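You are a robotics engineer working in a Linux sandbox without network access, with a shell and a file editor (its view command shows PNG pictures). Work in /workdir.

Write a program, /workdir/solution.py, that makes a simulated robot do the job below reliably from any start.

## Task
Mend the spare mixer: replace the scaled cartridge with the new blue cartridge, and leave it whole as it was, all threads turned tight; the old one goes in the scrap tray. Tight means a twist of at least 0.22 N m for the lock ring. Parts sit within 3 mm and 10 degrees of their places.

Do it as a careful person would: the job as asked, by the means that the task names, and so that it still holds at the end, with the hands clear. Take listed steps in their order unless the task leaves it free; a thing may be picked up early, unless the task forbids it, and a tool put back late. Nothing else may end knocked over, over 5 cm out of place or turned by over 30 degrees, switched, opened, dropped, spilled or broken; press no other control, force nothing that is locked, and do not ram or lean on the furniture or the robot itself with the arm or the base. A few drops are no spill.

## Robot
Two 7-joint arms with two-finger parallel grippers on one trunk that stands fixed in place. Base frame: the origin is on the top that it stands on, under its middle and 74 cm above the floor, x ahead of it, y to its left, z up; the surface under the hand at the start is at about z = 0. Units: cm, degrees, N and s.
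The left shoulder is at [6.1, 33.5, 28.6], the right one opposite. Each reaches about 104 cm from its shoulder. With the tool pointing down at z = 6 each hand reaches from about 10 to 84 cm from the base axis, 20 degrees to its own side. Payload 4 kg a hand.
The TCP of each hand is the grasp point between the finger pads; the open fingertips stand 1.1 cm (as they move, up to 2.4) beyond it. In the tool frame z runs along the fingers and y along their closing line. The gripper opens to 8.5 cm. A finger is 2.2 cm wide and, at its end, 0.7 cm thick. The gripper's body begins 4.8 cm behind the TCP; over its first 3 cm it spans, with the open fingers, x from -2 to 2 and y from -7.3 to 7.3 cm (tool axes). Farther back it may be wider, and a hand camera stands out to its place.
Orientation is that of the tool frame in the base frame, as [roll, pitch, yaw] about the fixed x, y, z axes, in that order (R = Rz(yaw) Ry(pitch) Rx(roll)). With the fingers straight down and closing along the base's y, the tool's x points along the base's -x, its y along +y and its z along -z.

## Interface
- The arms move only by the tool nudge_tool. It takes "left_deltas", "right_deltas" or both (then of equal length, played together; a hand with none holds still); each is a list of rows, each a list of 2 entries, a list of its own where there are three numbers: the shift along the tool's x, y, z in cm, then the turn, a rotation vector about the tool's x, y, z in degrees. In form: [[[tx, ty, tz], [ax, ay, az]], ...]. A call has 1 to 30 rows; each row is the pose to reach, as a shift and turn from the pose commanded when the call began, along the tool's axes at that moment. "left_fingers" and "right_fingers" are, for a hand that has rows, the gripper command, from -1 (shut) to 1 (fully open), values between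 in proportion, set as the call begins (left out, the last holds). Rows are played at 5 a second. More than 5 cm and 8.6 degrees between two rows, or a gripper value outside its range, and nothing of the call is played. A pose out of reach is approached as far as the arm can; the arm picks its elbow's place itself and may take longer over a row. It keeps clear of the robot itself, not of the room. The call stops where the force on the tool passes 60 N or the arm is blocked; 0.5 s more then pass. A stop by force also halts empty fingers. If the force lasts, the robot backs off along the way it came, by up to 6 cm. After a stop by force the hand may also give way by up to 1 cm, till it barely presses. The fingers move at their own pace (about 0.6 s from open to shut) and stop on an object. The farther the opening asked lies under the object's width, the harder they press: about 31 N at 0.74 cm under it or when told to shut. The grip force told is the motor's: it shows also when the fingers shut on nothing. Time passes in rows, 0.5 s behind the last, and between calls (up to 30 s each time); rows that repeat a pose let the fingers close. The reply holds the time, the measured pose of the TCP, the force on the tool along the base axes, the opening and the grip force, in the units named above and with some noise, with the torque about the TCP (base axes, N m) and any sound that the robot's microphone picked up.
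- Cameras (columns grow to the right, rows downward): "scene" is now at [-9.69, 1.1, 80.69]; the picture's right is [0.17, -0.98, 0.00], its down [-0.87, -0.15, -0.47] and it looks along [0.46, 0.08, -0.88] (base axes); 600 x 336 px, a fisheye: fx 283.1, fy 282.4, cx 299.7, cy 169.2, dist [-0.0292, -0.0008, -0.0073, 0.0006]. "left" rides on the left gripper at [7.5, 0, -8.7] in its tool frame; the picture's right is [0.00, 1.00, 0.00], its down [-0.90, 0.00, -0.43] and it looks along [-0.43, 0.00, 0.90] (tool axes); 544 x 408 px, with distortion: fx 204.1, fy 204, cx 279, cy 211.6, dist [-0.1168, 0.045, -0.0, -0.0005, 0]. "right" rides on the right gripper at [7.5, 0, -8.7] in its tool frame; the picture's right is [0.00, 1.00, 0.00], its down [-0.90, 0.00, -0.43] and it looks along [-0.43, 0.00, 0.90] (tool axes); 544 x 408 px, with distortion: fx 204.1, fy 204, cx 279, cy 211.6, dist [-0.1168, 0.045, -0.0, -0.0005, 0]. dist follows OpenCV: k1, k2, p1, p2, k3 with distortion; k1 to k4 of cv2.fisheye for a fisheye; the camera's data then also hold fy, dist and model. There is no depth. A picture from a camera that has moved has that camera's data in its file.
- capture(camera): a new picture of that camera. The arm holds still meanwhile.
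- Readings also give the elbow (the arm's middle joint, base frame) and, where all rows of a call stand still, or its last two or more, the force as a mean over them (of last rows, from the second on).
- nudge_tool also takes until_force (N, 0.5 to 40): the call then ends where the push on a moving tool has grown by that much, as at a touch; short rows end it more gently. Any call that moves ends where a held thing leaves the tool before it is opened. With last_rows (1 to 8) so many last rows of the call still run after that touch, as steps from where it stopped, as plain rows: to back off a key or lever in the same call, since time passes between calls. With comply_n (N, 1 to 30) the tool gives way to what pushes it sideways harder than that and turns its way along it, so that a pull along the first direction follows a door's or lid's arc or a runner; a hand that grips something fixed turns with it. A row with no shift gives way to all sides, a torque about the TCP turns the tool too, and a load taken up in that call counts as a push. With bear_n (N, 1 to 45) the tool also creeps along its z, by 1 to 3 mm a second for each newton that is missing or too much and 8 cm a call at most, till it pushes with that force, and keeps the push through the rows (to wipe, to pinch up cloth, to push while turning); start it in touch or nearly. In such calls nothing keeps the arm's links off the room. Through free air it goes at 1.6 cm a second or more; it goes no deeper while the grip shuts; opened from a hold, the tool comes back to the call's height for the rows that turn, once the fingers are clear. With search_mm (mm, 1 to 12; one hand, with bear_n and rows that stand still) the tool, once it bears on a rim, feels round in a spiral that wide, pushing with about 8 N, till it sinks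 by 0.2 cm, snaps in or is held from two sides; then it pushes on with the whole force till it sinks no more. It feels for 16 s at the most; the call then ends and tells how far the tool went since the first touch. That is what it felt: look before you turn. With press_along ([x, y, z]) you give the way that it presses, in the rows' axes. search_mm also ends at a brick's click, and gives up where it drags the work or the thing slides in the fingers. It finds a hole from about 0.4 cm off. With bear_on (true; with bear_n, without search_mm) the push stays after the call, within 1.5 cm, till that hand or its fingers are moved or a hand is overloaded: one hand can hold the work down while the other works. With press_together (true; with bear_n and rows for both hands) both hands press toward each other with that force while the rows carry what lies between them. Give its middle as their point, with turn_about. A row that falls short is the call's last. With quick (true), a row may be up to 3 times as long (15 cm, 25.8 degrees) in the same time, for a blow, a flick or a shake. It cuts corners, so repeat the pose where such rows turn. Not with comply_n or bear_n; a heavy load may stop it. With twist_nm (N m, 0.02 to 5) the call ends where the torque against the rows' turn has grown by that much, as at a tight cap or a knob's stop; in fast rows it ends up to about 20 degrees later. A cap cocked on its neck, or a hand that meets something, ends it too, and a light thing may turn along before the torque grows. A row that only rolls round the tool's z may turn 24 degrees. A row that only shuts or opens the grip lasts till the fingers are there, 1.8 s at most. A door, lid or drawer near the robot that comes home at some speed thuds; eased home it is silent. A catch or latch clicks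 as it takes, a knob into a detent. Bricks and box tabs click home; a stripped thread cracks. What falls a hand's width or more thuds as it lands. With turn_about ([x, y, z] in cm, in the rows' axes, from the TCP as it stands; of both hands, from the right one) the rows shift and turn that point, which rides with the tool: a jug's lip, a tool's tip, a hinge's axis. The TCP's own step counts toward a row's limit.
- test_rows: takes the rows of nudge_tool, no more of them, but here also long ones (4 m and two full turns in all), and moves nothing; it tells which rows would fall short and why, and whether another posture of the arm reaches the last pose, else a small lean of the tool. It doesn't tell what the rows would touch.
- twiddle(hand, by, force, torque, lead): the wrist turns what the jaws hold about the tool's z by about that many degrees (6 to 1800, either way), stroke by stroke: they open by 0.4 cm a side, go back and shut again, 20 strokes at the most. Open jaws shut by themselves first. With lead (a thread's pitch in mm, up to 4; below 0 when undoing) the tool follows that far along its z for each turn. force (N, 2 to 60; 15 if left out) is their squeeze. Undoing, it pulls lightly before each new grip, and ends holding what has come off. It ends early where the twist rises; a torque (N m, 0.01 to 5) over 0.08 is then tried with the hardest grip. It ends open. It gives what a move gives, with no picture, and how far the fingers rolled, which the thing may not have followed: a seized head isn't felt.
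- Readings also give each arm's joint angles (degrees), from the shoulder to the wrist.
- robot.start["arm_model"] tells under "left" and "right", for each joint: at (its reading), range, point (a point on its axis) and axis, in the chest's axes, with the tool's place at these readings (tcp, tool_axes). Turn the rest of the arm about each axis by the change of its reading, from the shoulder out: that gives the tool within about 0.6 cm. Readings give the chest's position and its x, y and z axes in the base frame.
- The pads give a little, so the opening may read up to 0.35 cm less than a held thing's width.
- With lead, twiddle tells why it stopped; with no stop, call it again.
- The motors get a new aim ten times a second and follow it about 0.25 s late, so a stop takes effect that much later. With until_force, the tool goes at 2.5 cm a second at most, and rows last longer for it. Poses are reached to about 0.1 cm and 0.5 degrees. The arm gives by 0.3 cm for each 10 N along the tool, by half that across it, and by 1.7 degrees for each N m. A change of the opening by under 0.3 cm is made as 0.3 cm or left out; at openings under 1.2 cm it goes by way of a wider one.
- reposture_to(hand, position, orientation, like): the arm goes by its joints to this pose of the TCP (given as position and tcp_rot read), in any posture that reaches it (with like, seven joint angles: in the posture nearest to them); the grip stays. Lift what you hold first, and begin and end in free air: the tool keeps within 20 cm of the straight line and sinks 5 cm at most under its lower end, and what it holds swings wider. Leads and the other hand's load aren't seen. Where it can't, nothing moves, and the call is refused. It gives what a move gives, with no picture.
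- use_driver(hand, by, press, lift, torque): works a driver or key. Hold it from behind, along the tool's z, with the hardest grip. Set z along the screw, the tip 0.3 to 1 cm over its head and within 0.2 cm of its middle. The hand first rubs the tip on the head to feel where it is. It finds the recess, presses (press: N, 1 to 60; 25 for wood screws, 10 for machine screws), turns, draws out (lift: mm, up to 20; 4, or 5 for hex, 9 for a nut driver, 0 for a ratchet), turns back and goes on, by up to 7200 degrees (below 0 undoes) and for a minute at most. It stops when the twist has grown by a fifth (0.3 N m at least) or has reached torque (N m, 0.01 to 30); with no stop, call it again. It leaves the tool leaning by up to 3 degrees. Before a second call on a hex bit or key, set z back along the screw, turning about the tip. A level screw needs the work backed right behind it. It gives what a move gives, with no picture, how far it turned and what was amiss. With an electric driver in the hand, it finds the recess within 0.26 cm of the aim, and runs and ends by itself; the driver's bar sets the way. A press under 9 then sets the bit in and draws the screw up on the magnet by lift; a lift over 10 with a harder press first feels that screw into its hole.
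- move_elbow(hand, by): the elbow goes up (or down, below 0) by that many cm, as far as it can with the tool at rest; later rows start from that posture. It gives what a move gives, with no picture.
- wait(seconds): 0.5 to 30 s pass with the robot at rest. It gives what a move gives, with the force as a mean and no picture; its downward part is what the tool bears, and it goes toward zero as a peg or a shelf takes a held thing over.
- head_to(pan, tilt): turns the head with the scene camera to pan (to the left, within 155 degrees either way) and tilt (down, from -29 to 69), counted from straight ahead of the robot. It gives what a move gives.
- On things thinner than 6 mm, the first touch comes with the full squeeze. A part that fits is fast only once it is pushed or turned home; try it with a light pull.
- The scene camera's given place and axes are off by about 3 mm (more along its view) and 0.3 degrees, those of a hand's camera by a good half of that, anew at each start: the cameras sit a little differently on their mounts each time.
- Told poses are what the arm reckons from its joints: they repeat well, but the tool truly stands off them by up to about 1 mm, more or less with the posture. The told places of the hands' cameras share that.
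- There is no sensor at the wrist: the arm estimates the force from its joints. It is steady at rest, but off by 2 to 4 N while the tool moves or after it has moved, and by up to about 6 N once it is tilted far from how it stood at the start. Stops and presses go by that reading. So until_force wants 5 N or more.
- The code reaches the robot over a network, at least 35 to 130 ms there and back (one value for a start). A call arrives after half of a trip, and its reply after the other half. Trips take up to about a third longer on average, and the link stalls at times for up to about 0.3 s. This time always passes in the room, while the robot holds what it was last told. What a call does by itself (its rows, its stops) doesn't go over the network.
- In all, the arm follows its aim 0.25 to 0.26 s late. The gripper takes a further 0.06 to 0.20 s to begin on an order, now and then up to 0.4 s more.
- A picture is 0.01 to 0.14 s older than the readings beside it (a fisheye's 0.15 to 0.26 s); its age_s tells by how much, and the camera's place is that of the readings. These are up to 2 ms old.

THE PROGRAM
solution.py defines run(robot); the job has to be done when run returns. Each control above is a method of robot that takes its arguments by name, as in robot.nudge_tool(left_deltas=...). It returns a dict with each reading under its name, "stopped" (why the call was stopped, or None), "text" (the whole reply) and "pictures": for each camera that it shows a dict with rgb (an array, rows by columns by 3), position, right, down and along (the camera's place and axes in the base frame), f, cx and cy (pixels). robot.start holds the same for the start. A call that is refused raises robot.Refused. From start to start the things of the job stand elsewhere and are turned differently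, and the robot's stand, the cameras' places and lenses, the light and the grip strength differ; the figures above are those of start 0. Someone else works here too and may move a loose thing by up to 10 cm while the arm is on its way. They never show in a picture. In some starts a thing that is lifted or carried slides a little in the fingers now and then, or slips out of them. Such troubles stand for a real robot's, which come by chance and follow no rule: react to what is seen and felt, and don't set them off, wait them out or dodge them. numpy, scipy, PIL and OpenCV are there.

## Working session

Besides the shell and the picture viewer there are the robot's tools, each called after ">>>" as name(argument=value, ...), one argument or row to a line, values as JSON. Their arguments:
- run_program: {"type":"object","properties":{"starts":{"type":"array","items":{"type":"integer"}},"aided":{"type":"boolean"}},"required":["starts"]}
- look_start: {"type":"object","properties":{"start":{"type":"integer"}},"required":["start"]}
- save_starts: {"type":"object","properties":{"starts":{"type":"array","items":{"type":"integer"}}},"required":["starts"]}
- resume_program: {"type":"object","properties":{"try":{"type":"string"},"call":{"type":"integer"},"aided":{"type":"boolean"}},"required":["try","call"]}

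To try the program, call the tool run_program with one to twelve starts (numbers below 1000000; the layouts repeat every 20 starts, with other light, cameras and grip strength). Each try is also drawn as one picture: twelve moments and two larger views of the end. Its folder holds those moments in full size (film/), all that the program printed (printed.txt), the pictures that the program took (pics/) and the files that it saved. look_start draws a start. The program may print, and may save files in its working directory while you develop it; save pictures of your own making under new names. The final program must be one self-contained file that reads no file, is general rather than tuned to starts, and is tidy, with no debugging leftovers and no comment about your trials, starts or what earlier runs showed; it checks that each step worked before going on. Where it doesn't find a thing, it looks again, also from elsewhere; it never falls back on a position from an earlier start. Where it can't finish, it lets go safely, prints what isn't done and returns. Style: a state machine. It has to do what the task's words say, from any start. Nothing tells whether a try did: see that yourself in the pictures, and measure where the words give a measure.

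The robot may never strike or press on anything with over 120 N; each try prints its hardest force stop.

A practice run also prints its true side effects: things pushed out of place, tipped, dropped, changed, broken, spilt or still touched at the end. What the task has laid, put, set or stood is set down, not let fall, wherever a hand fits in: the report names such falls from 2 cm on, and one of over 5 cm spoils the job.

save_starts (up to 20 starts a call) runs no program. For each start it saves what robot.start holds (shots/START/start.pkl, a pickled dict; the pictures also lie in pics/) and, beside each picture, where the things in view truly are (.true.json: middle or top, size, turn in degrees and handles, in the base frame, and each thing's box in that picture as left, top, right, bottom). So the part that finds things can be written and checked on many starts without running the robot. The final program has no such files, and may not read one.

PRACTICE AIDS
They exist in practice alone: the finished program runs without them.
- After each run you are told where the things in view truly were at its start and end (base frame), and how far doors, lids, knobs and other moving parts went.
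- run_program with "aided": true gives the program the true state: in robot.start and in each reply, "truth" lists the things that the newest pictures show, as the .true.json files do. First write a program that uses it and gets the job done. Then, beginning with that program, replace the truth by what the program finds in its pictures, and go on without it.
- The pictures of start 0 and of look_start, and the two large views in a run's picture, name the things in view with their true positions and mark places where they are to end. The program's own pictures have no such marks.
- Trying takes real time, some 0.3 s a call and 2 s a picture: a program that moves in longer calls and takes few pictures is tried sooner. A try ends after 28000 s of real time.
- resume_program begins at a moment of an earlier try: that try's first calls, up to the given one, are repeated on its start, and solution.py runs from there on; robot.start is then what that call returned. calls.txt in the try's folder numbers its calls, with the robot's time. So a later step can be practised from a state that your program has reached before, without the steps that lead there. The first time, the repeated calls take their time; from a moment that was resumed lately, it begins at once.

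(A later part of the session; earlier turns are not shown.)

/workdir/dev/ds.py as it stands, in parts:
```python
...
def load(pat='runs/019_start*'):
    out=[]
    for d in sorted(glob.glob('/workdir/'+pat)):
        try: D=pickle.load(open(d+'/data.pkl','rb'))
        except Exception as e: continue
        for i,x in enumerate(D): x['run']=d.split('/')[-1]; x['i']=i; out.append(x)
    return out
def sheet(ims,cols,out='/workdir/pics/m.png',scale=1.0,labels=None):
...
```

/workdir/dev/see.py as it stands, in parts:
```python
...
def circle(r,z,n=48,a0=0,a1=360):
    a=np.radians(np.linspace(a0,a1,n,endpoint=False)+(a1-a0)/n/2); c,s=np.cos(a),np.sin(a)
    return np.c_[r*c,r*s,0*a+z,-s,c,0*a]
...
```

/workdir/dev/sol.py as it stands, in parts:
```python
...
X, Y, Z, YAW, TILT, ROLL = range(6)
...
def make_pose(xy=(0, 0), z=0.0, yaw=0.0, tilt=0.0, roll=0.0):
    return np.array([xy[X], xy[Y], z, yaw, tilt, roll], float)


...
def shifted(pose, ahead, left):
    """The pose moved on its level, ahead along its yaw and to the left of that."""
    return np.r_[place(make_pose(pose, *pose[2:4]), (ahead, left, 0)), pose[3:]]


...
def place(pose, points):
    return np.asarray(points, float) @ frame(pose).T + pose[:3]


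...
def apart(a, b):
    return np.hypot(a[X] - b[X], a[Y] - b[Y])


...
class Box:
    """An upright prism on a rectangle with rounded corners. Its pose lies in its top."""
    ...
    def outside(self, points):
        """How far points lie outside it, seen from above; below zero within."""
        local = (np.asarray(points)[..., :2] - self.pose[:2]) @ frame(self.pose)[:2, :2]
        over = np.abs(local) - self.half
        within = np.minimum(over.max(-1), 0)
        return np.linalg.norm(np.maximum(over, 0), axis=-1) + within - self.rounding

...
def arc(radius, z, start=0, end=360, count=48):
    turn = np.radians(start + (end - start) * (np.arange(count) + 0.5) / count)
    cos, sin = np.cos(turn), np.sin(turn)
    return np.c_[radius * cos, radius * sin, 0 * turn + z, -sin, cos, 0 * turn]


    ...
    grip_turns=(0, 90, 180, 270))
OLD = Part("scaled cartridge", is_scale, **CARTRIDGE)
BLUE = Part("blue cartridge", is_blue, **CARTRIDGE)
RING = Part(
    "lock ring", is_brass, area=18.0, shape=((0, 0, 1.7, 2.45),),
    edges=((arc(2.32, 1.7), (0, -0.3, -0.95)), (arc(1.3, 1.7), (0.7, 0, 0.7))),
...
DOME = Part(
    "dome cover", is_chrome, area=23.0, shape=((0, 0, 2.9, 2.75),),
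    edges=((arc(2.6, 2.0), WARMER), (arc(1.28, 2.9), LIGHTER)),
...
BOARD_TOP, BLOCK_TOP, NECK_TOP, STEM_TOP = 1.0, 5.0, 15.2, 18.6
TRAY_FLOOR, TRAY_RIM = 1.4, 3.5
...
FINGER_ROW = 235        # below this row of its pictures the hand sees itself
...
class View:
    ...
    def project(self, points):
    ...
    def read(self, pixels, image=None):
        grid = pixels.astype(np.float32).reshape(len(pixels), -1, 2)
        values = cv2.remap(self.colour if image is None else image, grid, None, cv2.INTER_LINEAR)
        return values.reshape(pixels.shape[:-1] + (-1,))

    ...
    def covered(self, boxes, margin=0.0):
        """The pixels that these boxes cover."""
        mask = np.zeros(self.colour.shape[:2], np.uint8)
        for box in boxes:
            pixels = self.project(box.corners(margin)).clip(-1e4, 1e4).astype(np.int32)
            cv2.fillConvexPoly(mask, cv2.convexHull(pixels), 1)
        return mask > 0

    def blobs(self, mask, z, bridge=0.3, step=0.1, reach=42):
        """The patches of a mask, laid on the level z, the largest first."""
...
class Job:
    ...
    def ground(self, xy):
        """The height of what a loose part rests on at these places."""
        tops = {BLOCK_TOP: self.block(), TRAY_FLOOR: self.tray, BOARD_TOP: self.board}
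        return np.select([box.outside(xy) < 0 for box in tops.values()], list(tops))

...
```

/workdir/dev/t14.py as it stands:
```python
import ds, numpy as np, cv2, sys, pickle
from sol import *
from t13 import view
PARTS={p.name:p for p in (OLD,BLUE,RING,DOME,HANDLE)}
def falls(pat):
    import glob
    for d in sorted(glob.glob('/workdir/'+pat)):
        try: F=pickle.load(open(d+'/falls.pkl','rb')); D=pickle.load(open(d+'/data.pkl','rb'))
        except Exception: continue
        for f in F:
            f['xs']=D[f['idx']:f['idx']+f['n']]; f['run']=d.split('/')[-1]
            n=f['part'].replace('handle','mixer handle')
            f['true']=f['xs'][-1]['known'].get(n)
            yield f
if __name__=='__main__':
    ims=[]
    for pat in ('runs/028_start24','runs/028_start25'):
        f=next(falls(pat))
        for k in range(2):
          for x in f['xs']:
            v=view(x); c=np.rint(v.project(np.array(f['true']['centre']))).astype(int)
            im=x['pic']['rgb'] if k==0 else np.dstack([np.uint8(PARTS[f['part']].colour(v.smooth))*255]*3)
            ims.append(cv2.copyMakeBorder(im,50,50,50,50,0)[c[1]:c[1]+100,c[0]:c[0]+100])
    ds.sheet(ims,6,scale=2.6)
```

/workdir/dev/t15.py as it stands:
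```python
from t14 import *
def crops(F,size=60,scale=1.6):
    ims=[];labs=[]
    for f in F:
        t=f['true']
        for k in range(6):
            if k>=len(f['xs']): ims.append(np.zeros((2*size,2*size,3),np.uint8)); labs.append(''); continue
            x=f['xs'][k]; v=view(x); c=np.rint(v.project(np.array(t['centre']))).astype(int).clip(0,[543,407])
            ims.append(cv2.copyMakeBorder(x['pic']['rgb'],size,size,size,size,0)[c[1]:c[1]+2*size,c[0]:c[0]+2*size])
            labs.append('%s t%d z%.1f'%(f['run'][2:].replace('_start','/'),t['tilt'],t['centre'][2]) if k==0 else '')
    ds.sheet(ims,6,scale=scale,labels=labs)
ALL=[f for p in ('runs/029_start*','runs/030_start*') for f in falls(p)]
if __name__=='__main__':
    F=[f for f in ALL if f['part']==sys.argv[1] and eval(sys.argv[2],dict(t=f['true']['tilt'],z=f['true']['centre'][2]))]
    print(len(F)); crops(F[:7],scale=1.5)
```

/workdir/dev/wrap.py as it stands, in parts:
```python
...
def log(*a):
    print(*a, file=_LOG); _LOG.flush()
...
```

View /workdir/pics/m2.png

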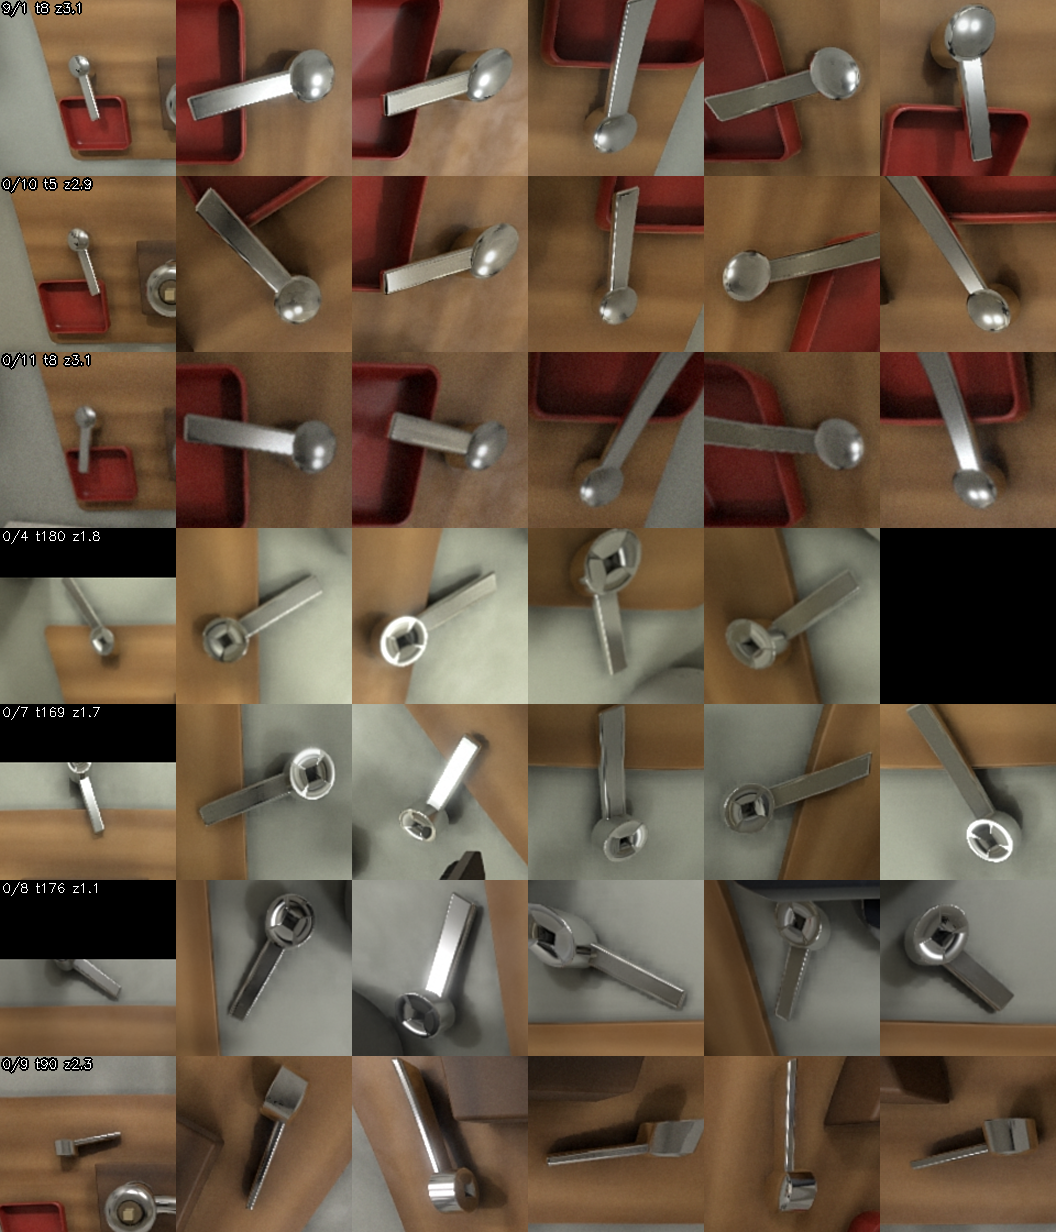

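View /workdir/pics/m.png

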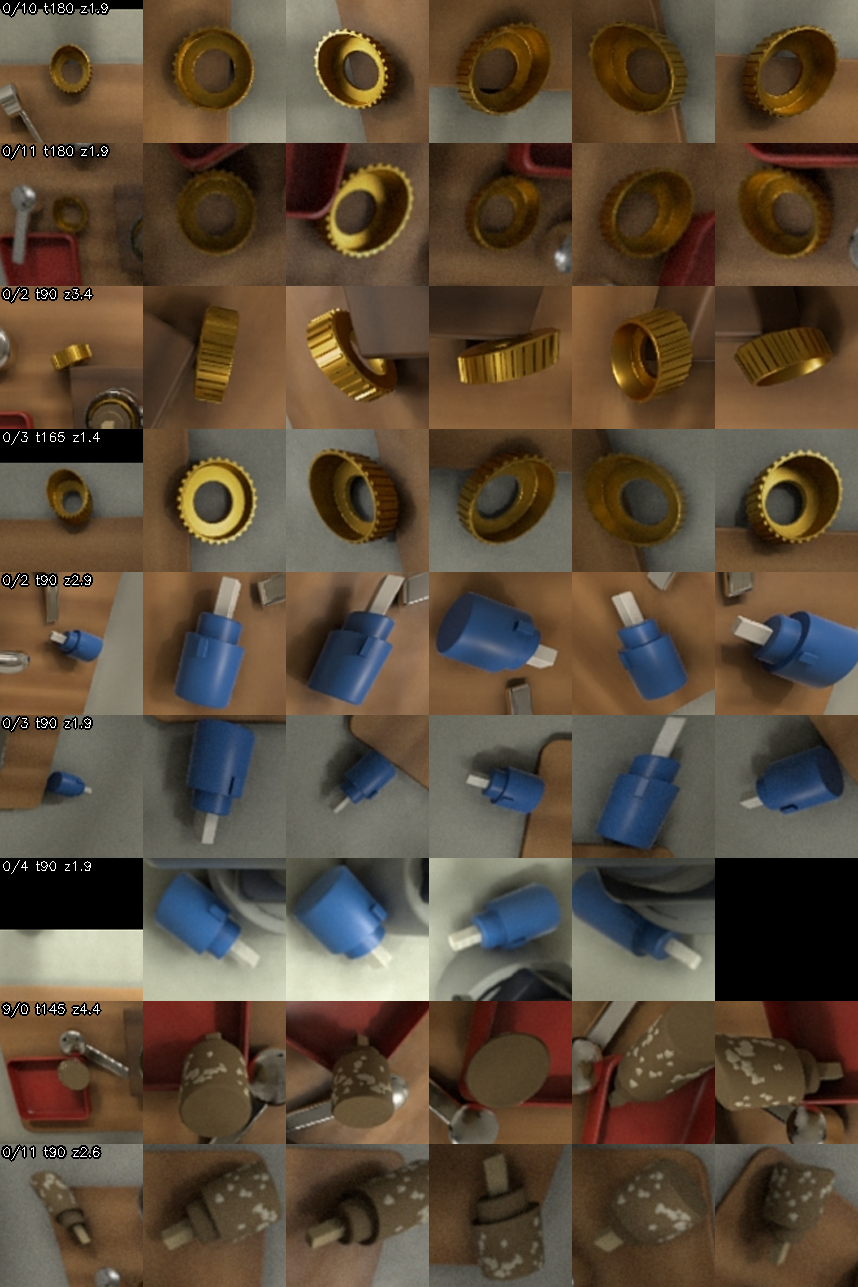

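```bash
cd /workdir/dev && cat > fall.py <<'EOF'
from sol import *
# An outline is a row of short strokes as (one end, other end, normal, least, most):
# a stroke shows while the normal's share along the line of sight lies between these two.
def strokes(points, normals, least, most=2.0):
    count = len(points) - 1
    normals = np.broadcast_to(normals, (count, 3))
    return np.c_[points[:-1], points[1:], normals, np.tile((least, most), (count, 1))]

def rim(radius, z, rise, least=-0.5, count=20):
    points = arc(radius, z, -180 / count, 360 + 180 / count, count + 1)[:, :3]
    normals = arc(np.cos(np.radians(rise)), np.sin(np.radians(rise)), count=count)[:, :3]
    return strokes(points, normals, least)

def flank(low, high, count=24):
    steps = int(np.hypot(*np.subtract(high, low)) / 0.7) + 1
    rise = np.arctan2(low[0] - high[0], high[1] - low[1])
    ends = zip(arc(*low, count=count)[:, :3], arc(*high, count=count)[:, :3],
               arc(np.cos(rise), np.sin(rise), count=count)[:, :3])
    return np.vstack([strokes(np.linspace(a, b, steps + 1), normal, -0.11, 0.11) for a, b, normal in ends])

def ridge(start, end, normal, least=-0.5):
    steps = int(np.linalg.norm(np.subtract(end, start)) / 0.7) + 1
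    return strokes(np.linspace(start, end, steps + 1), normal / np.linalg.norm(normal), least)

CART = np.vstack([rim(1.75, 0, -45), flank((1.75, 0), (1.75, 3.6)), rim(1.75, 3.6, 45), flank((1.25, 3.7), (1.25, 4.9)),
                  rim(1.25, 4.9, 45, -0.3), flank((0.53, 5.0), (0.53, 6.8)), rim(0.55, 6.8, 45, -0.3, count=8)])
OUT = {
 'blue cartridge': CART, 'scaled cartridge': CART,
 'lock ring': np.vstack([rim(2.38, 0, -45), flank((2.4, 0), (2.4, 1.7)), rim(2.35, 1.7, 45), rim(1.3, 1.7, 90, 0.1), rim(1.3, 1.5, -110, 0.6), rim(2.15, 0, -90, 0.1)]),
 'dome cover': np.vstack([rim(2.72, 0, -45), rim(2.55, 0, -90, 0.1), flank((2.75, 0), (2.6, 2.0)), flank((2.6, 2.0), (2.1, 2.7)), rim(2.55, 2.1, 30, -0.3), rim(1.28, 2.9, 90, 0.1), rim(1.28, 2.8, -105, 0.75)]),
 'handle': np.vstack([rim(1.7, 0, -45), flank((1.7, 0), (1.7, 1.85)), rim(1.68, 1.9, 30), rim(0.55, 0, -90, 0.3, count=8),
      *(ridge((2.0, y, 1.87 - z), (8.4, y, 2.9 - z), (0, np.sign(y), 1 - 2 * (z > 0))) for y in (-0.75, 0.75) for z in (0, 0.6)),
      *(ridge((8.4, -0.75, 2.9 - z), (8.4, 0.75, 2.9 - z), (1, 0, 1 - 2 * (z > 0))) for z in (0, 0.6))]),
}
RESTS = {'blue cartridge': ((0, 0), (55, 0), (90, 0), (135, 0)), 'lock ring': ((0, 0), (35, 0), (90, 0), (145, 0), (180, 0)), 'handle': ((0, 0), (19, 0), (4, 180), (7, 90), (7, -90))}
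RESTS['scaled cartridge'] = RESTS['blue cartridge']; RESTS['dome cover'] = RESTS['lock ring']
PAR = dict(tau=0.10, s0=0.35, n0=1500, spread=1.5, blur=0.8)
def edge_maps(view, hidden, reaches):
    colour = cv2.GaussianBlur(view.colour, (0, 0), PAR['blur']) * np.float32([1.0, 3.5, 6.0])
    dy, dx = np.gradient(colour, axis=(0, 1))
    slopes = np.array([np.linalg.norm(dy * np.cos(a) - dx * np.sin(a), axis=2) for a in np.float32(np.arange(8) * np.pi / 8)])
    top = slopes.max(0) + 1e-6
    clear = np.tanh(top / PAR['tau']) * (slopes / top) ** 6
    unknown = view.covered(hidden, 0.2)
    unknown[FINGER_ROW:] = unknown[0] = unknown[:, 0] = unknown[:, -1] = True
    clear[:, unknown] = 0
    out = []
    for reach in reaches:
        k = cv2.getStructuringElement(cv2.MORPH_ELLIPSE, (2 * reach + 1,) * 2)
        m = np.array([cv2.GaussianBlur(cv2.dilate(c, k), (0, 0), 0.5 + 0.6 * reach) for c in clear]) - PAR['s0']
        m[:, unknown] = 0
        out.append(m)
    return out

def support(views, maps, outline, axes, centres):
    total, length = np.zeros((2, len(axes)))
    for view, edges in zip(views, maps):
        sight = np.einsum('mi,mij->mj', view.position - centres, axes)
        facing = sight / np.linalg.norm(sight, axis=1, keepdims=True) @ outline[:, 6:9].T
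        which, stroke = np.nonzero((facing > outline[:, 9]) & (facing < outline[:, 10]))
        ends = view.project(outline[stroke, :6].reshape(-1, 2, 3) @ axes[which].transpose(0, 2, 1) + centres[which, None])
        run = ends[:, 1] - ends[:, 0]
        column, row = np.rint(ends.mean(1)).clip(0, (543, 407)).astype(int).T
        heading = np.rint(np.arctan2(run[:, 1], run[:, 0]) * 8 / np.pi).astype(int) % 8
        size = np.hypot(*run.T)
        total += np.bincount(which, size * edges[heading, row, column], len(axes))
        length += np.bincount(which, size, len(axes))
    return total, length

def read_fallen(views, name, near, hidden, ground, verbose=False):
    rng = np.random.default_rng(0)
    outline = OUT[name].copy()
    middle = (outline[:, :3].max(0) + outline[:, :3].min(0)) / 2
    outline[:, :6] -= np.tile(middle, 2)
    reaches = (3, 2, 1, 0)
    maps = list(zip(*[edge_maps(view, hidden, reaches) for view in views]))
    found = []
    for tilt, roll in RESTS[name]:
        n = PAR['n0']
        angles = np.c_[rng.uniform(0, 360, n), np.tile((tilt, roll), (n, 1))]
        axes = Rotation.from_euler('ZYX', angles, degrees=True).as_matrix()
        xy = near[:2] + rng.normal(0, PAR['spread'], (n, 2))
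        centres = np.c_[xy, ground(xy) - (axes[:, 2] @ outline[:, :3].T).min(1)]
        score = support(views, maps[0], outline, axes, centres)[0]
        for level, keep, size in ((0, 16, 0.35), (0, 12, 0.3), (1, 8, 0.2), (1, 6, 0.15), (2, 4, 0.12), (2, 3, 0.08), (2, 2, 0.06), (2, 1, 0.04)):
            best = np.argsort(-score)[:keep]
            m = 50
            steps = rng.normal(0, size, (keep, m, 6)); steps[:, 0] = 0
            turns = Rotation.from_rotvec(steps[..., 3:].reshape(-1, 3) / 3).as_matrix()
            axes = turns @ np.repeat(axes[best], m, 0)
            centres = np.repeat(centres[best], m, 0) + steps[..., :3].reshape(-1, 3)
            score, length = support(views, maps[level], outline, axes, centres)
            pick = score.reshape(keep, m).argmax(1) + m * np.arange(keep)
            axes, centres, score, length = axes[pick], centres[pick], score[pick], length[pick]
        found.append((score[0], score[0] / length[0], axes[0], centres[0], middle))
    found.sort(key=lambda f: -f[0])
    return found
EOF
cat > t16.py <<'EOF'
from t15 import *
import fall, time
from multiprocessing import Pool
def mkground(f):
    m=f['mixer']; block=Box(make_pose(place(m,(3.3,0,0)),BLOCK_TOP,m[YAW]),(9.3,5.5)); tops={BLOCK_TOP:block,TRAY_FLOOR:Box(**f['tray']),BOARD_TOP:Box(**f['board'])}
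    return lambda xy: np.select([b.outside(xy)<0 for b in tops.values()],list(tops))
def one(i):
    f=ALL[i]; xs=f['xs'][1:]
    if len(xs)<3: return None
    rng=np.random.default_rng(i); t=f['true']
    near=np.array(t['centre'])+rng.normal(0,0.8,3)
    t0=time.process_time()
    R=fall.read_fallen([view(x) for x in xs],f['part'],near,[Box(**b) for b in f['hidden']],mkground(f))
    s,q,A,c,mid=R[0]; tilt=np.degrees(np.arccos(np.clip(A[2,2],-1,1)))
    other=[r[0] for r in R if r[2][:,2]@A[:,2]<0.85]
    return dict(i=i,part=f['part'],run=f['run'],tt=t['tilt'],tilt=tilt,err=c-t['centre'],s=s,q=q,second=max(other+[0]),A=A,c=c,mid=mid,dt=time.process_time()-t0,n=len(xs))
if __name__=='__main__':
    for a in sys.argv[1:]:
        k,v=a.split('='); fall.PAR[k]=eval(v)
    np.set_printoptions(precision=2,suppress=True)
    with Pool() as p: R=[r for r in p.map(one,range(len(ALL))) if r]
    pickle.dump(R,open('t16.pkl','wb'))
    for part in PARTS:
        r=[x for x in R if x['part']==part]
        bad=[x for x in r if abs(x['tt']-x['tilt'])>12 or np.linalg.norm(x['err'])>0.6]
        good=[x for x in r if not any(x is b for b in bad)]
        print(part,len(r),'bad',len(bad),'q good',np.percentile([x['q'] for x in good],[0,50,100]),'margin',np.percentile([x['second']/x['s'] for x in good],[50,90,100]),'err',np.mean([x['err'] for x in good],0),np.std([x['err'] for x in good],0),'dt %.1f'%np.mean([x['dt'] for x in r]))
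        for x in bad: print('    ',x['i'],x['run'],x['n'],'true',x['tt'],'got %.0f'%x['tilt'],x['err'],'s %.0f q %.2f second %.0f'%(x['s'],x['q'],x['second']))
EOF
nproc; export OMP_NUM_THREADS=1 OPENBLAS_NUM_THREADS=1; time python t16.py
```

```text
2
scaled cartridge 11 bad 0 q good [0.22 0.3  0.36] margin [0.39 0.48 0.5 ] err [-0.01  0.12 -0.  ] [0.06 0.08 0.22] dt 3.7
blue cartridge 13 bad 0 q good [0.23 0.38 0.48] margin [0.36 0.48 0.64] err [-0.01 -0.03 -0.04] [0.09 0.07 0.24] dt 3.5
lock ring 18 bad 9 q good [0.3  0.54 0.56] margin [0.61 0.99 1.  ] err [ 0.02 -0.03 -0.03] [0.05 0.07 0.19] dt 3.5
     3 029_start0 5 true 0 got 178 [ 0.08  0.03 -0.05] s 1228 q 0.40 second 1182
     4 029_start0 4 true 0 got 178 [ 0.   -0.01  0.02] s 946 q 0.39 second 901
     19 030_start11 5 true 0 got 180 [ 0.02 -0.03  0.01] s 1217 q 0.37 second 1120
     27 030_start12 5 true 0 got 179 [-0.03 -0.03 -0.18] s 1205 q 0.40 second 1172
     33 030_start13 5 true 0 got 178 [-0.03  0.06  0.27] s 1242 q 0.39 second 1217
     63 030_start6 5 true 0 got 178 [-0.05  0.1   0.15] s 1101 q 0.37 second 998
     64 030_start6 5 true 0 got 180 [-0.02  0.08  0.16] s 1279 q 0.43 second 1170
     69 030_start7 5 true 0 got 179 [-0.02 -0.1  -0.05] s 1179 q 0.35 second 1166
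     79 030_start9 5 true 0 got 179 [-0.11  0.01 -0.34] s 1193 q 0.41 second 1102
dome cover 20 bad 11 q good [0.32 0.44 0.47] margin [0.51 0.54 0.55] err [ 0.05 -0.02 -0.04] [0.05 0.06 0.18] dt 3.6
     12 030_start10 4 true 0 got 128 [ 0.27  0.6  -0.66] s 541 q 0.26 second 451
     25 030_start12 5 true 0 got 174 [-0.   -0.05 -0.9 ] s 1295 q 0.40 second 1069
     31 030_start13 5 true 0 got 179 [-0.04  0.04 -0.41] s 1343 q 0.38 second 1110
     32 030_start13 5 true 0 got 179 [-0.1   0.11 -0.37] s 1382 q 0.39 second 1147
     38 030_start2 5 true 0 got 177 [ 0.06 -0.14 -0.54] s 1362 q 0.40 second 1091
     39 030_start2 5 true 0 got 178 [ 0.14 -0.12 -0.56] s 1343 q 0.38 second 1077
     44 030_start3 5 true 0 got 180 [-0.1   0.06 -0.42] s 1424 q 0.41 second 1148
     49 030_start4 5 true 0 got 179 [-0.09 -0.05 -1.15] s 1203 q 0.37 second 989
     56 030_start5 5 true 0 got 179 [ 0.08 -0.08 -0.6 ] s 1300 q 0.38 second 1089
     71 030_start8 5 true 0 got 179 [-0.08 -0.12 -0.75] s 1364 q 0.40 second 1100
     77 030_start9 5 true 0 got 174 [-0.02 -0.01 -0.95] s 1279 q 0.41 second 998
handle 21 bad 0 q good [0.25 0.47 0.51] margin [0.8  0.86 0.91] err [ 0.01 -0.08  0.  ] [0.08 0.1  0.18] dt 3.8
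real	2m42.116s
user	4m56.055s
sys	0m5.293s
```

```bash
cd /workdir/dev && export OMP_NUM_THREADS=1 OPENBLAS_NUM_THREADS=1; python - <<'EOF'
import re
s=open('t16.py').read()
s=s.replace("with Pool() as p: R=[r for r in p.map(one,range(len(ALL))) if r]","only=fall.PAR.get('only','')\n    with Pool() as p: R=[r for r in p.map(one,[i for i,f in enumerate(ALL) if any(o in f['part'] for o in only.split(','))],1) if r]")
s=s.replace("        bad=[x for x in r if","        if not r: continue\n        bad=[x for x in r if")
open('t16.py','w').write(s)
EOF
python t16.py s0=0.55 "only='ring,dome'"; python t16.py s0=0.5 tau=0.16 "only='ring,dome'"
```

```text
lock ring 18 bad 0 q good [0.19 0.34 0.37] margin [0.78 0.9  0.91] err [ 0.01 -0.02 -0.05] [0.06 0.06 0.17] dt 3.1
dome cover 20 bad 11 q good [0.12 0.25 0.27] margin [0.34 0.34 0.36] err [ 0.05 -0.02 -0.03] [0.05 0.07 0.16] dt 3.2
     12 030_start10 4 true 0 got 128 [ 0.25  0.57 -0.66] s 130 q 0.06 second 38
     25 030_start12 5 true 0 got 173 [ 0.06 -0.06 -0.96] s 633 q 0.20 second 591
     31 030_start13 5 true 0 got 178 [-0.01  0.01 -0.38] s 652 q 0.19 second 606
     32 030_start13 5 true 0 got 178 [ 0.    0.13 -0.39] s 689 q 0.20 second 637
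     38 030_start2 5 true 0 got 174 [ 0.12 -0.09 -0.55] s 681 q 0.20 second 602
     39 030_start2 5 true 0 got 174 [ 0.16 -0.17 -0.58] s 663 q 0.20 second 602
     44 030_start3 5 true 0 got 179 [-0.15  0.03 -0.42] s 726 q 0.21 second 652
     49 030_start4 5 true 0 got 172 [ 0.06 -0.11 -1.13] s 546 q 0.17 second 539
     56 030_start5 5 true 0 got 176 [ 0.1  -0.09 -0.67] s 639 q 0.20 second 601
     71 030_start8 5 true 0 got 175 [-0.04 -0.09 -0.7 ] s 671 q 0.20 second 626
     77 030_start9 5 true 0 got 176 [-0.04 -0.   -0.96] s 658 q 0.21 second 554
lock ring 18 bad 0 q good [0.16 0.3  0.36] margin [0.63 0.73 0.77] err [ 0.01 -0.01 -0.06] [0.05 0.06 0.17] dt 3.3
dome cover 20 bad 2 q good [0.05 0.2  0.24] margin [0.56 0.97 0.98] err [ 0.04 -0.03  0.04] [0.06 0.06 0.21] dt 3.4
     12 030_start10 4 true 0 got 127 [ 0.22  0.65 -0.52] s 14 q 0.01 second 0
     77 030_start9 5 true 0 got 173 [ 0.01  0.01 -0.86] s 466 q 0.15 second 454
```

```bash
cd /workdir/dev && cat > t17.py <<'EOF'
from t16 import *
def overlay(x,outline,A,c,size=45,sc=4,draw=True):
    v=view(x); p=np.rint(v.project(c)).astype(int).clip(0,[543,407])
    im=cv2.copyMakeBorder(x['pic']['rgb'],size,size,size,size,0)[p[1]:p[1]+2*size,p[0]:p[0]+2*size]
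    im=cv2.resize(im,None,fx=sc,fy=sc,interpolation=cv2.INTER_CUBIC)
    s=(v.position-c)@A; fa=outline[:,6:9]@(s/np.linalg.norm(s)); on=(fa>outline[:,9])&(fa<outline[:,10])
    e=(v.project(outline[on,:6].reshape(-1,2,3)@A.T+c)-p+size+0.5)*sc-0.5
    if draw:
        for a,b in e: cv2.circle(im,tuple(np.rint((a+b)/2).astype(int)),1,(0,255,0),-1)
    return im
if __name__=='__main__':
    ims=[]
    for i,A,dz in ((31,np.eye(3),-1.5),(49,np.eye(3),-1.5),(12,np.eye(3),-1.5)):
        f=ALL[i]; c=np.array(f['true']['centre'])+[0,0,dz]
        for x in f['xs'][1:5]: ims.append(overlay(x,fall.OUT[f['part']],A,c))
    ds.sheet(ims,4)
EOF
python t17.py
```

```text
(no output)
```

View /workdir/pics/m.png

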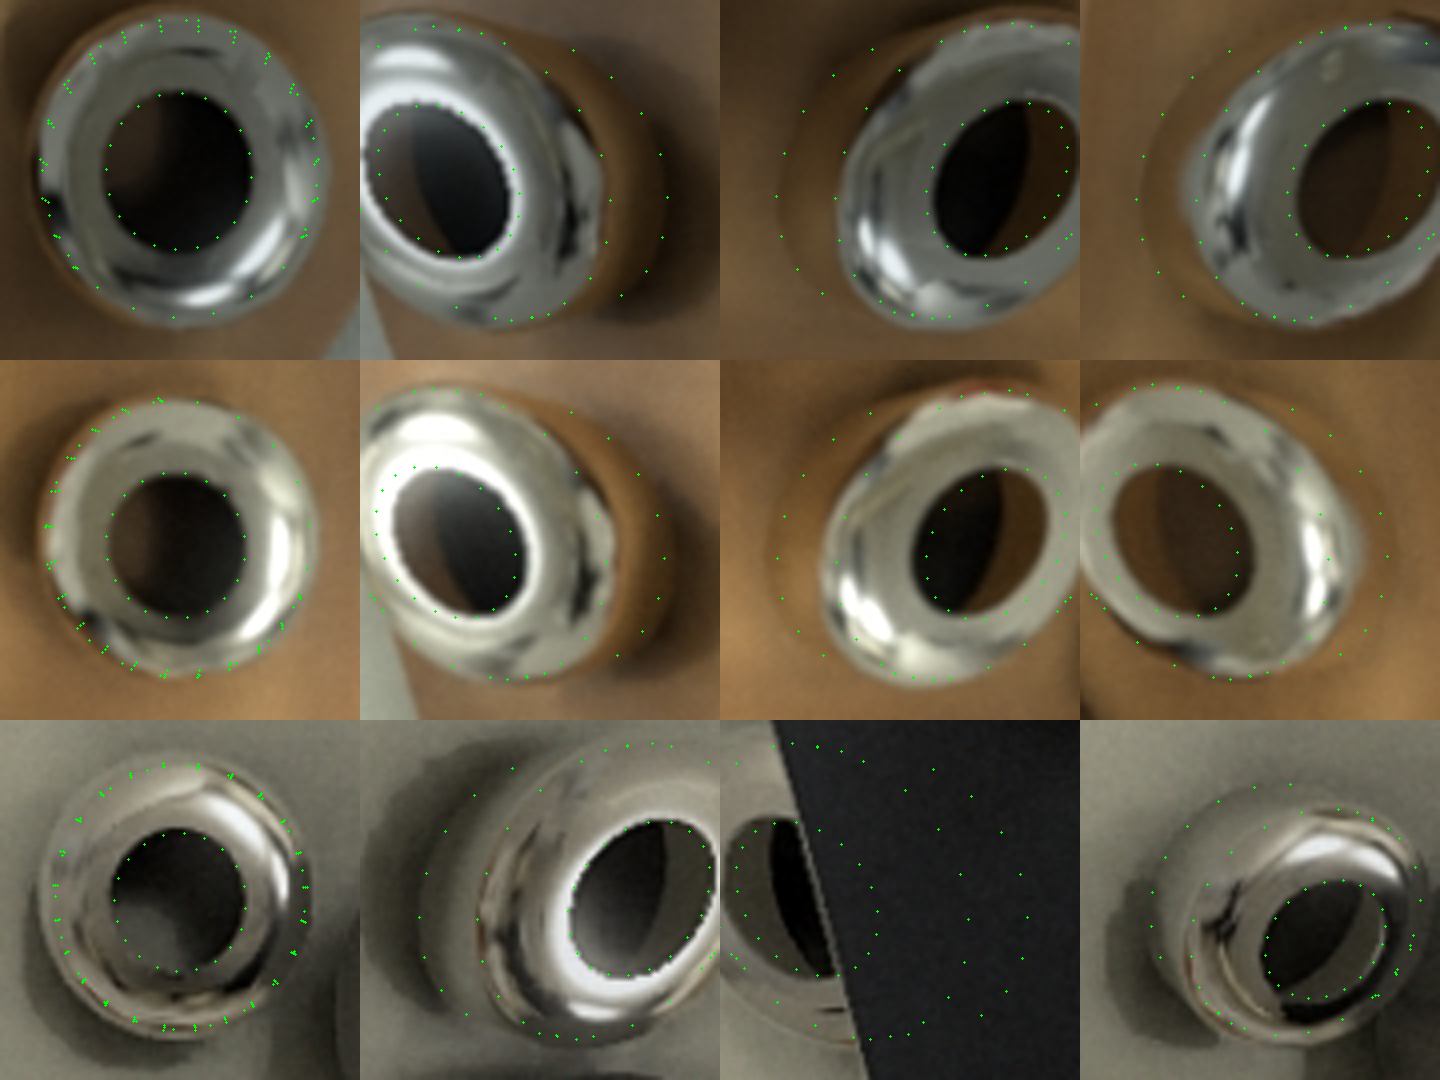

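```bash
cd /workdir/dev && export OMP_NUM_THREADS=1 OPENBLAS_NUM_THREADS=1; python - <<'EOF'
s=open('fall.py').read()
s=s.replace("rim(2.72, 0, -45), rim(2.55, 0, -90, 0.1), flank((2.75, 0), (2.6, 2.0)), flank((2.6, 2.0), (2.1, 2.7)), rim(2.55, 2.1, 30, -0.3), rim(1.28, 2.9, 90, 0.1), rim(1.28, 2.8, -105, 0.75)",
 "rim(2.72, 0, -90, -0.3), rim(2.55, 0, -90, 0.1), rim(2.62, 1.9, 45, 0.0), rim(1.3, 2.9, 90, 0.1), rim(1.28, 2.85, 90, 0.1), rim(1.28, 2.8, -105, 0.75)")
s=s.replace("""            score, length = support(views, maps[level], outline, axes, centres)
""","""            points = outline[::5, :3] @ axes.transpose(0, 2, 1) + centres[:, None]
            centres[:, Z] += (ground(points) - points[..., Z] - 0.25).max(1).clip(0)
            score, length = support(views, maps[level], outline, axes, centres)
""")
s=s.replace("tau=0.10, s0=0.35","tau=0.16, s0=0.45")
open('fall.py','w').write(s)
s=open('t16.py').read()
s=s.replace("b.outside(xy)<0","b.outside(xy)<-0.6")
open('t16.py','w').write(s)
EOF
python t16.py
```

```text
scaled cartridge 11 bad 0 q good [0.04 0.11 0.18] margin [0.02 0.14 0.18] err [-0.02  0.12  0.04] [0.04 0.11 0.19] dt 3.7
blue cartridge 13 bad 0 q good [0.08 0.19 0.32] margin [0. 0. 0.] err [-0.01 -0.04 -0.02] [0.08 0.07 0.23] dt 3.6
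lock ring 18 bad 0 q good [0.19 0.35 0.41] margin [0.73 0.83 0.85] err [ 0.01 -0.01 -0.04] [0.06 0.07 0.17] dt 3.4
dome cover 20 bad 0 q good [0.14 0.36 0.4 ] margin [0.26 0.69 0.75] err [ 0.04 -0.03  0.05] [0.06 0.07 0.19] dt 2.8
handle 21 bad 0 q good [0.11 0.28 0.32] margin [0.55 0.69 0.76] err [-0.01 -0.07 -0.  ] [0.08 0.09 0.17] dt 3.7
```

```bash
cd /workdir/dev && export OMP_NUM_THREADS=1 OPENBLAS_NUM_THREADS=1; cat > t18.py <<'EOF'
from t16 import *
def stands_out(view,size=51):
    levels=np.uint8(np.clip(view.smooth*[1.0,3.5,6.0]*50+128,0,255))
    return np.linalg.norm(levels-cv2.medianBlur(levels,size).astype(float),axis=2)/50
def cands(f,x,th=0.2):
    v=view(x); part=PARTS[f['part']]; board=Box(**f['board'])
    hidden=[Box(**b) for b in f['hidden']]+[Box(make_pose(z=20),rounding=7,depth=20)]
    near=Box(shifted(board.pose,0,8),np.add(board.half,(12,11)))
    mask=part.colour(v.smooth)&(stands_out(v)>th)&~v.covered(hidden,0.3)&v.covered([near])
    bl=[b for b in v.blobs(mask,BOARD_TOP+1.5,bridge=0.7) if 0.3<b.area/part.area<3.5]
    bl.sort(key=lambda b:abs(np.log(b.area/part.area/1.2)))
    return v,mask,bl
if __name__=='__main__':
    np.set_printoptions(precision=1,suppress=True)
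    ims=[];labs=[];n=0;fa=0
    for i,f in enumerate(ALL):
        x=f['xs'][0]; v,mask,bl=cands(f,x); t=f['true']; c=np.array(t['centre'])
        px=v.project(c); d=[apart(b.box.pose,c) for b in bl]
        if not 12<px[1]<225: continue
        n+=1; fa+=sum(k>3 for k in d)
        if not d or d[0]>2.2:
            print(i,f['run'],f['part'],t['centre'],t['tilt'],np.array(d),[round(b.area) for b in bl])
            im=x['pic']['rgb'].copy(); im[mask]=im[mask]//2+np.uint8([0,120,0]); cv2.circle(im,tuple(np.rint(px).astype(int)),25,(255,0,255),1); ims.append(im[:240]); labs.append(i)
    print(n,fa); ds.sheet(ims[:15],3,labels=labs,scale=0.9)
EOF
python t18.py
```

```text
1 029_start0 handle [30.3, -12.3, 1.9] 19 [12.8  0.8 45.6] [28, 15, 7]
20 030_start11 lock ring [33.0, -14.3, 1.9] 180 [] []
26 030_start12 dome cover [30.5, 20.0, 2.5] 180 [49.6] [56]
48 030_start4 handle [14.6, -24.2, 1.8] 180 [ 3.7 53.5] [7, 6]
55 030_start5 handle [35.0, 14.9, 1.9] 19 [ 2.7 39.9] [8, 6]
67 030_start7 handle [18.5, -2.8, 1.7] 169 [36.1  1.4] [16, 15]
68 030_start7 dome cover [22.2, -16.3, 2.5] 180 [26.9  0.6 12.9] [19, 16, 10]
71 030_start8 dome cover [20.0, -1.2, 2.5] 0 [ 8.4  0.6 24.1 32.6] [20, 20, 14, 13]
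72 030_start8 dome cover [26.3, -7.8, 2.5] 180 [17.2 16.4 40.9  0.3] [19, 14, 12, 10]
76 030_start9 handle [21.8, -13.8, 2.3] 90 [21.3  0.2 43.8] [42, 8, 6]
78 030_start9 dome cover [23.8, 13.8, 2.5] 180 [36.3  0.2] [36, 9]
80 030_start9 lock ring [12.6, -30.3, 0.9] 180 [2.2] [6]
77 36
```

View /workdir/pics/m.png

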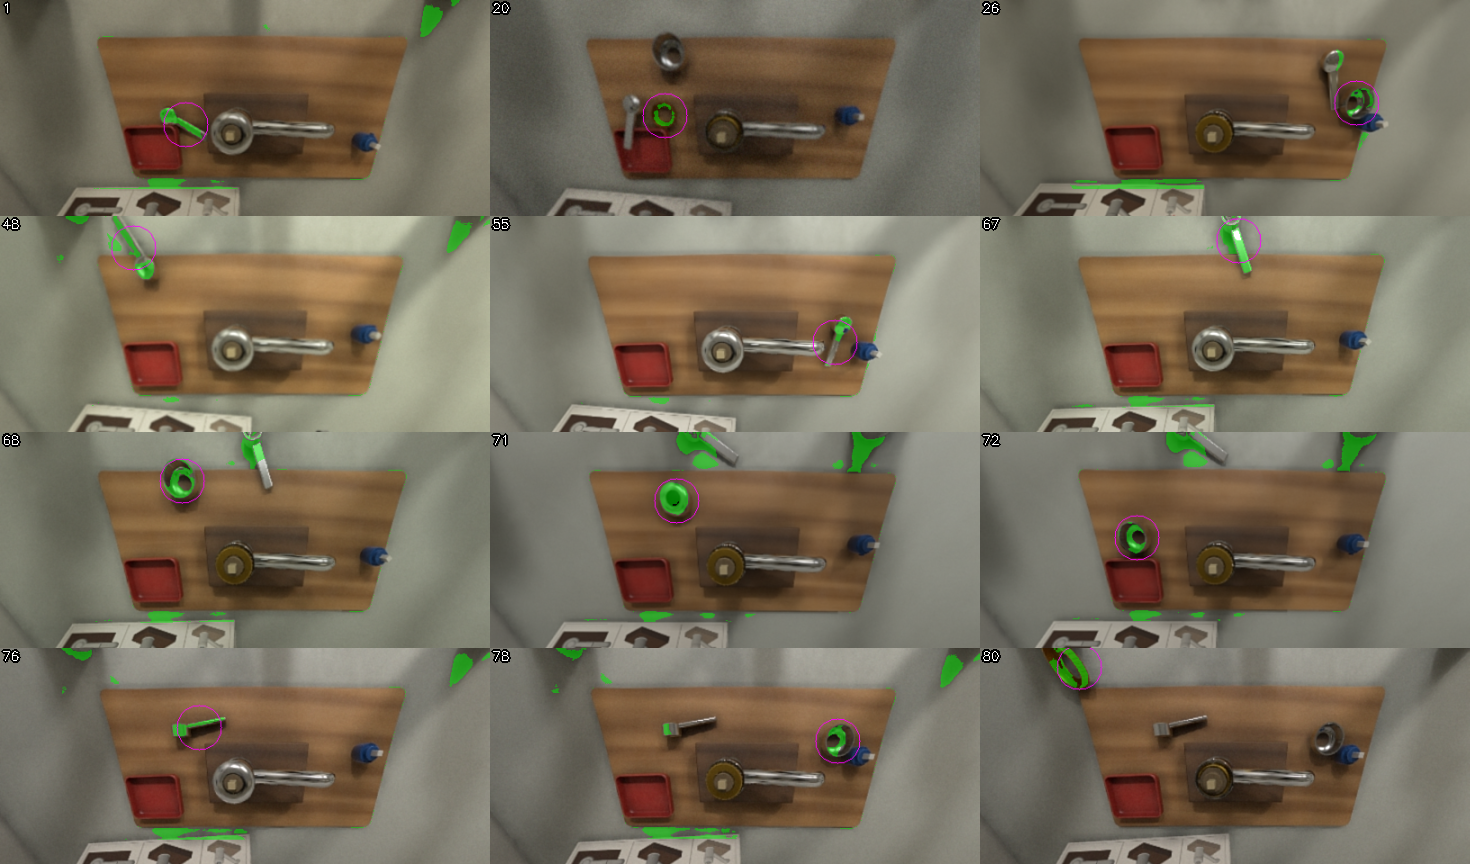

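```bash
cd /workdir/dev && export OMP_NUM_THREADS=1 OPENBLAS_NUM_THREADS=1; python - <<'EOF'
s=open('t18.py').read()
a=s.index('def stands_out'); b=s.index('if __name__')
s=s[:a]+'''def stands_out(view,size=51):
    levels=np.uint8(np.clip(view.smooth*[1.0,3.5,6.0]*50+128,0,255))
    sharp=cv2.morphologyEx(levels,cv2.MORPH_GRADIENT,np.ones((5,5),np.uint8)).max(2)>SH
    sharp=cv2.morphologyEx(np.uint8(sharp),cv2.MORPH_CLOSE,np.ones((11,11),np.uint8))>0
    return sharp&(cv2.absdiff(levels,cv2.medianBlur(levels,size)).max(2)>TH)
SH,TH=float(sys.argv[1]),float(sys.argv[2])
def cands(f,x,th=0.2):
    v=view(x); part=PARTS[f['part']]; board=Box(**f['board'])
    hidden=[Box(**b) for b in f['hidden']]+[Box(make_pose(z=20),rounding=7,depth=20)]
    near=Box(shifted(board.pose,0,8.5),np.add(board.half,(12,9)))
    mask=part.colour(v.smooth)&stands_out(v)&~v.covered(hidden,0.3)&v.covered([near])
    mask=cv2.morphologyEx(np.uint8(mask),cv2.MORPH_CLOSE,np.ones((7,7),np.uint8))>0
    bl=[b for b in v.blobs(mask,BOARD_TOP+1.5,bridge=1.0) if 0.2<b.area/part.area<4 and b.girth>0.6]
    bl.sort(key=lambda b:abs(np.log(b.area/part.area/1.2)))
    return v,mask,bl
'''+s[b:]
open('t18.py','w').write(s)
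EOF
python t18.py 12 8
```

```text
20 030_start11 lock ring [33.0, -14.3, 1.9] 180 [] []
55 030_start5 handle [35.0, 14.9, 1.9] 19 [2.7] [9]
57 030_start5 dome cover [28.6, 17.7, 3.5] 139 [2.2] [18]
72 030_start8 dome cover [26.3, -7.8, 2.5] 180 [17.4  0.3] [16, 11]
77 9
```

View /workdir/pics/m.png

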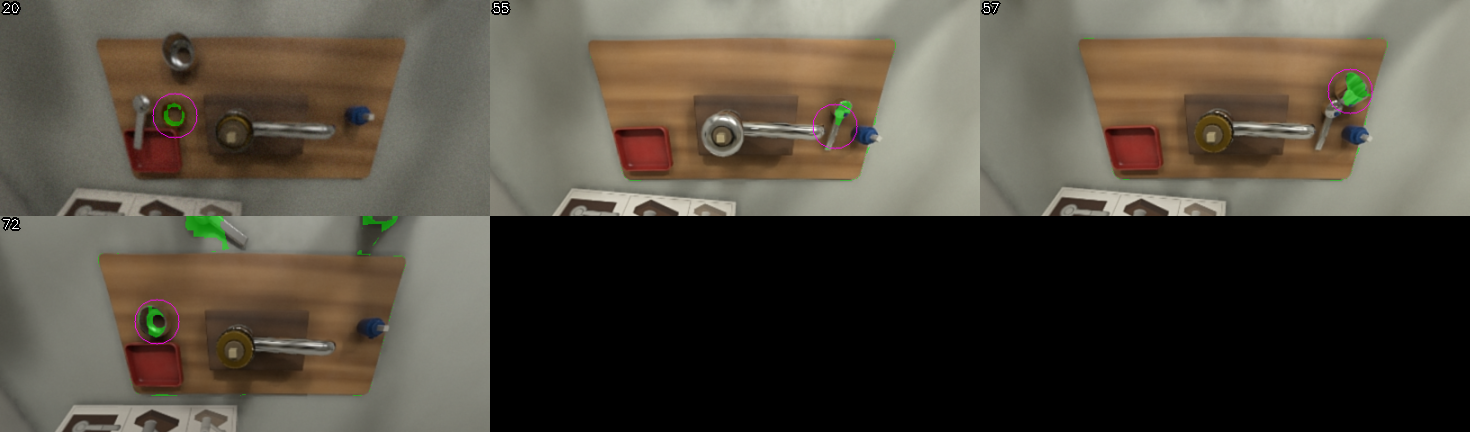

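```bash
cd /workdir/dev && export OMP_NUM_THREADS=1 OPENBLAS_NUM_THREADS=1; cat > t19.py <<'EOF'
from t16 import *
def neg(i):
    f=ALL[i]; xs=f['xs'][1:]
    if len(xs)<4: return None
    t=f['true']; V=[view(x) for x in xs]; hid=[Box(**b) for b in f['hidden']]; g=mkground(f); out=[]
    c=np.array(t['centre'])
    if f['part'] in('handle','dome cover'):
        o='handle' if f['part']!='handle' else 'dome cover'
        r=fall.read_fallen(V,o,c,hid,g)[0]; out.append((o,'other',r[0],r[1]))
    hid.append(Box(make_pose(c,c[2]+2),rounding=3 if f['part']!='handle' else 5.5,depth=4))
    r=fall.read_fallen(V,f['part'],c+[-6,3,0] if i%2 else c+[3,-6,0],hid,g)[0]; out.append((f['part'],'empty',r[0],r[1]))
    return out
if __name__=='__main__':
    np.set_printoptions(precision=2,suppress=True,linewidth=200)
    with Pool() as p: R=[y for r in p.map(neg,range(0,len(ALL),1),1) if r for y in r]
    G=pickle.load(open('t16.pkl','rb'))
    for part in PARTS:
        print(part,'true',np.sort([x['q'] for x in G if x['part']==part])[:5],np.sort([x['s'] for x in G if x['part']==part])[:5])
        for k in('other','empty'):
            r=[x for x in R if x[0]==part and x[1]==k]
            if r: print('   ',k,np.sort([x[3] for x in r])[-5:],np.sort([x[2] for x in r])[-5:])
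EOF
time python t19.py
```

```text
scaled cartridge true [0.04 0.05 0.07 0.1  0.1 ] [115.41 139.08 211.12 214.36 224.55]
    empty [0.04 0.05 0.05 0.06 0.08] [ 76.09  78.95 104.46 113.09 145.5 ]
blue cartridge true [0.08 0.12 0.14 0.16 0.16] [119.15 239.95 281.74 377.75 412.16]
    empty [0.01 0.01 0.03 0.03 0.03] [ 17.01  30.42  39.79  46.71 115.94]
lock ring true [0.19 0.3  0.31 0.32 0.32] [533.13 569.09 609.37 613.65 665.1 ]
    empty [0.   0.   0.   0.   0.05] [  4.68   5.49   5.66   6.29 142.35]
dome cover true [0.14 0.17 0.23 0.29 0.3 ] [245.1  344.94 577.28 768.64 769.29]
    other [0.08 0.09 0.09 0.12 0.13] [193.81 195.66 215.25 254.42 324.18]
    empty [0.02 0.05 0.06 0.08 0.13] [ 96.8   98.03 157.49 163.78 297.04]
handle true [0.11 0.13 0.15 0.17 0.2 ] [259.31 376.71 466.76 538.42 562.83]
    other [0.01 0.02 0.03 0.05 0.06] [ 42.11  51.37  76.87 131.05 173.27]
    empty [0.   0.   0.01 0.01 0.02] [ 9.66 13.3  30.26 32.9  50.72]
real	3m25.685s
user	6m39.549s
sys	0m5.010s
```

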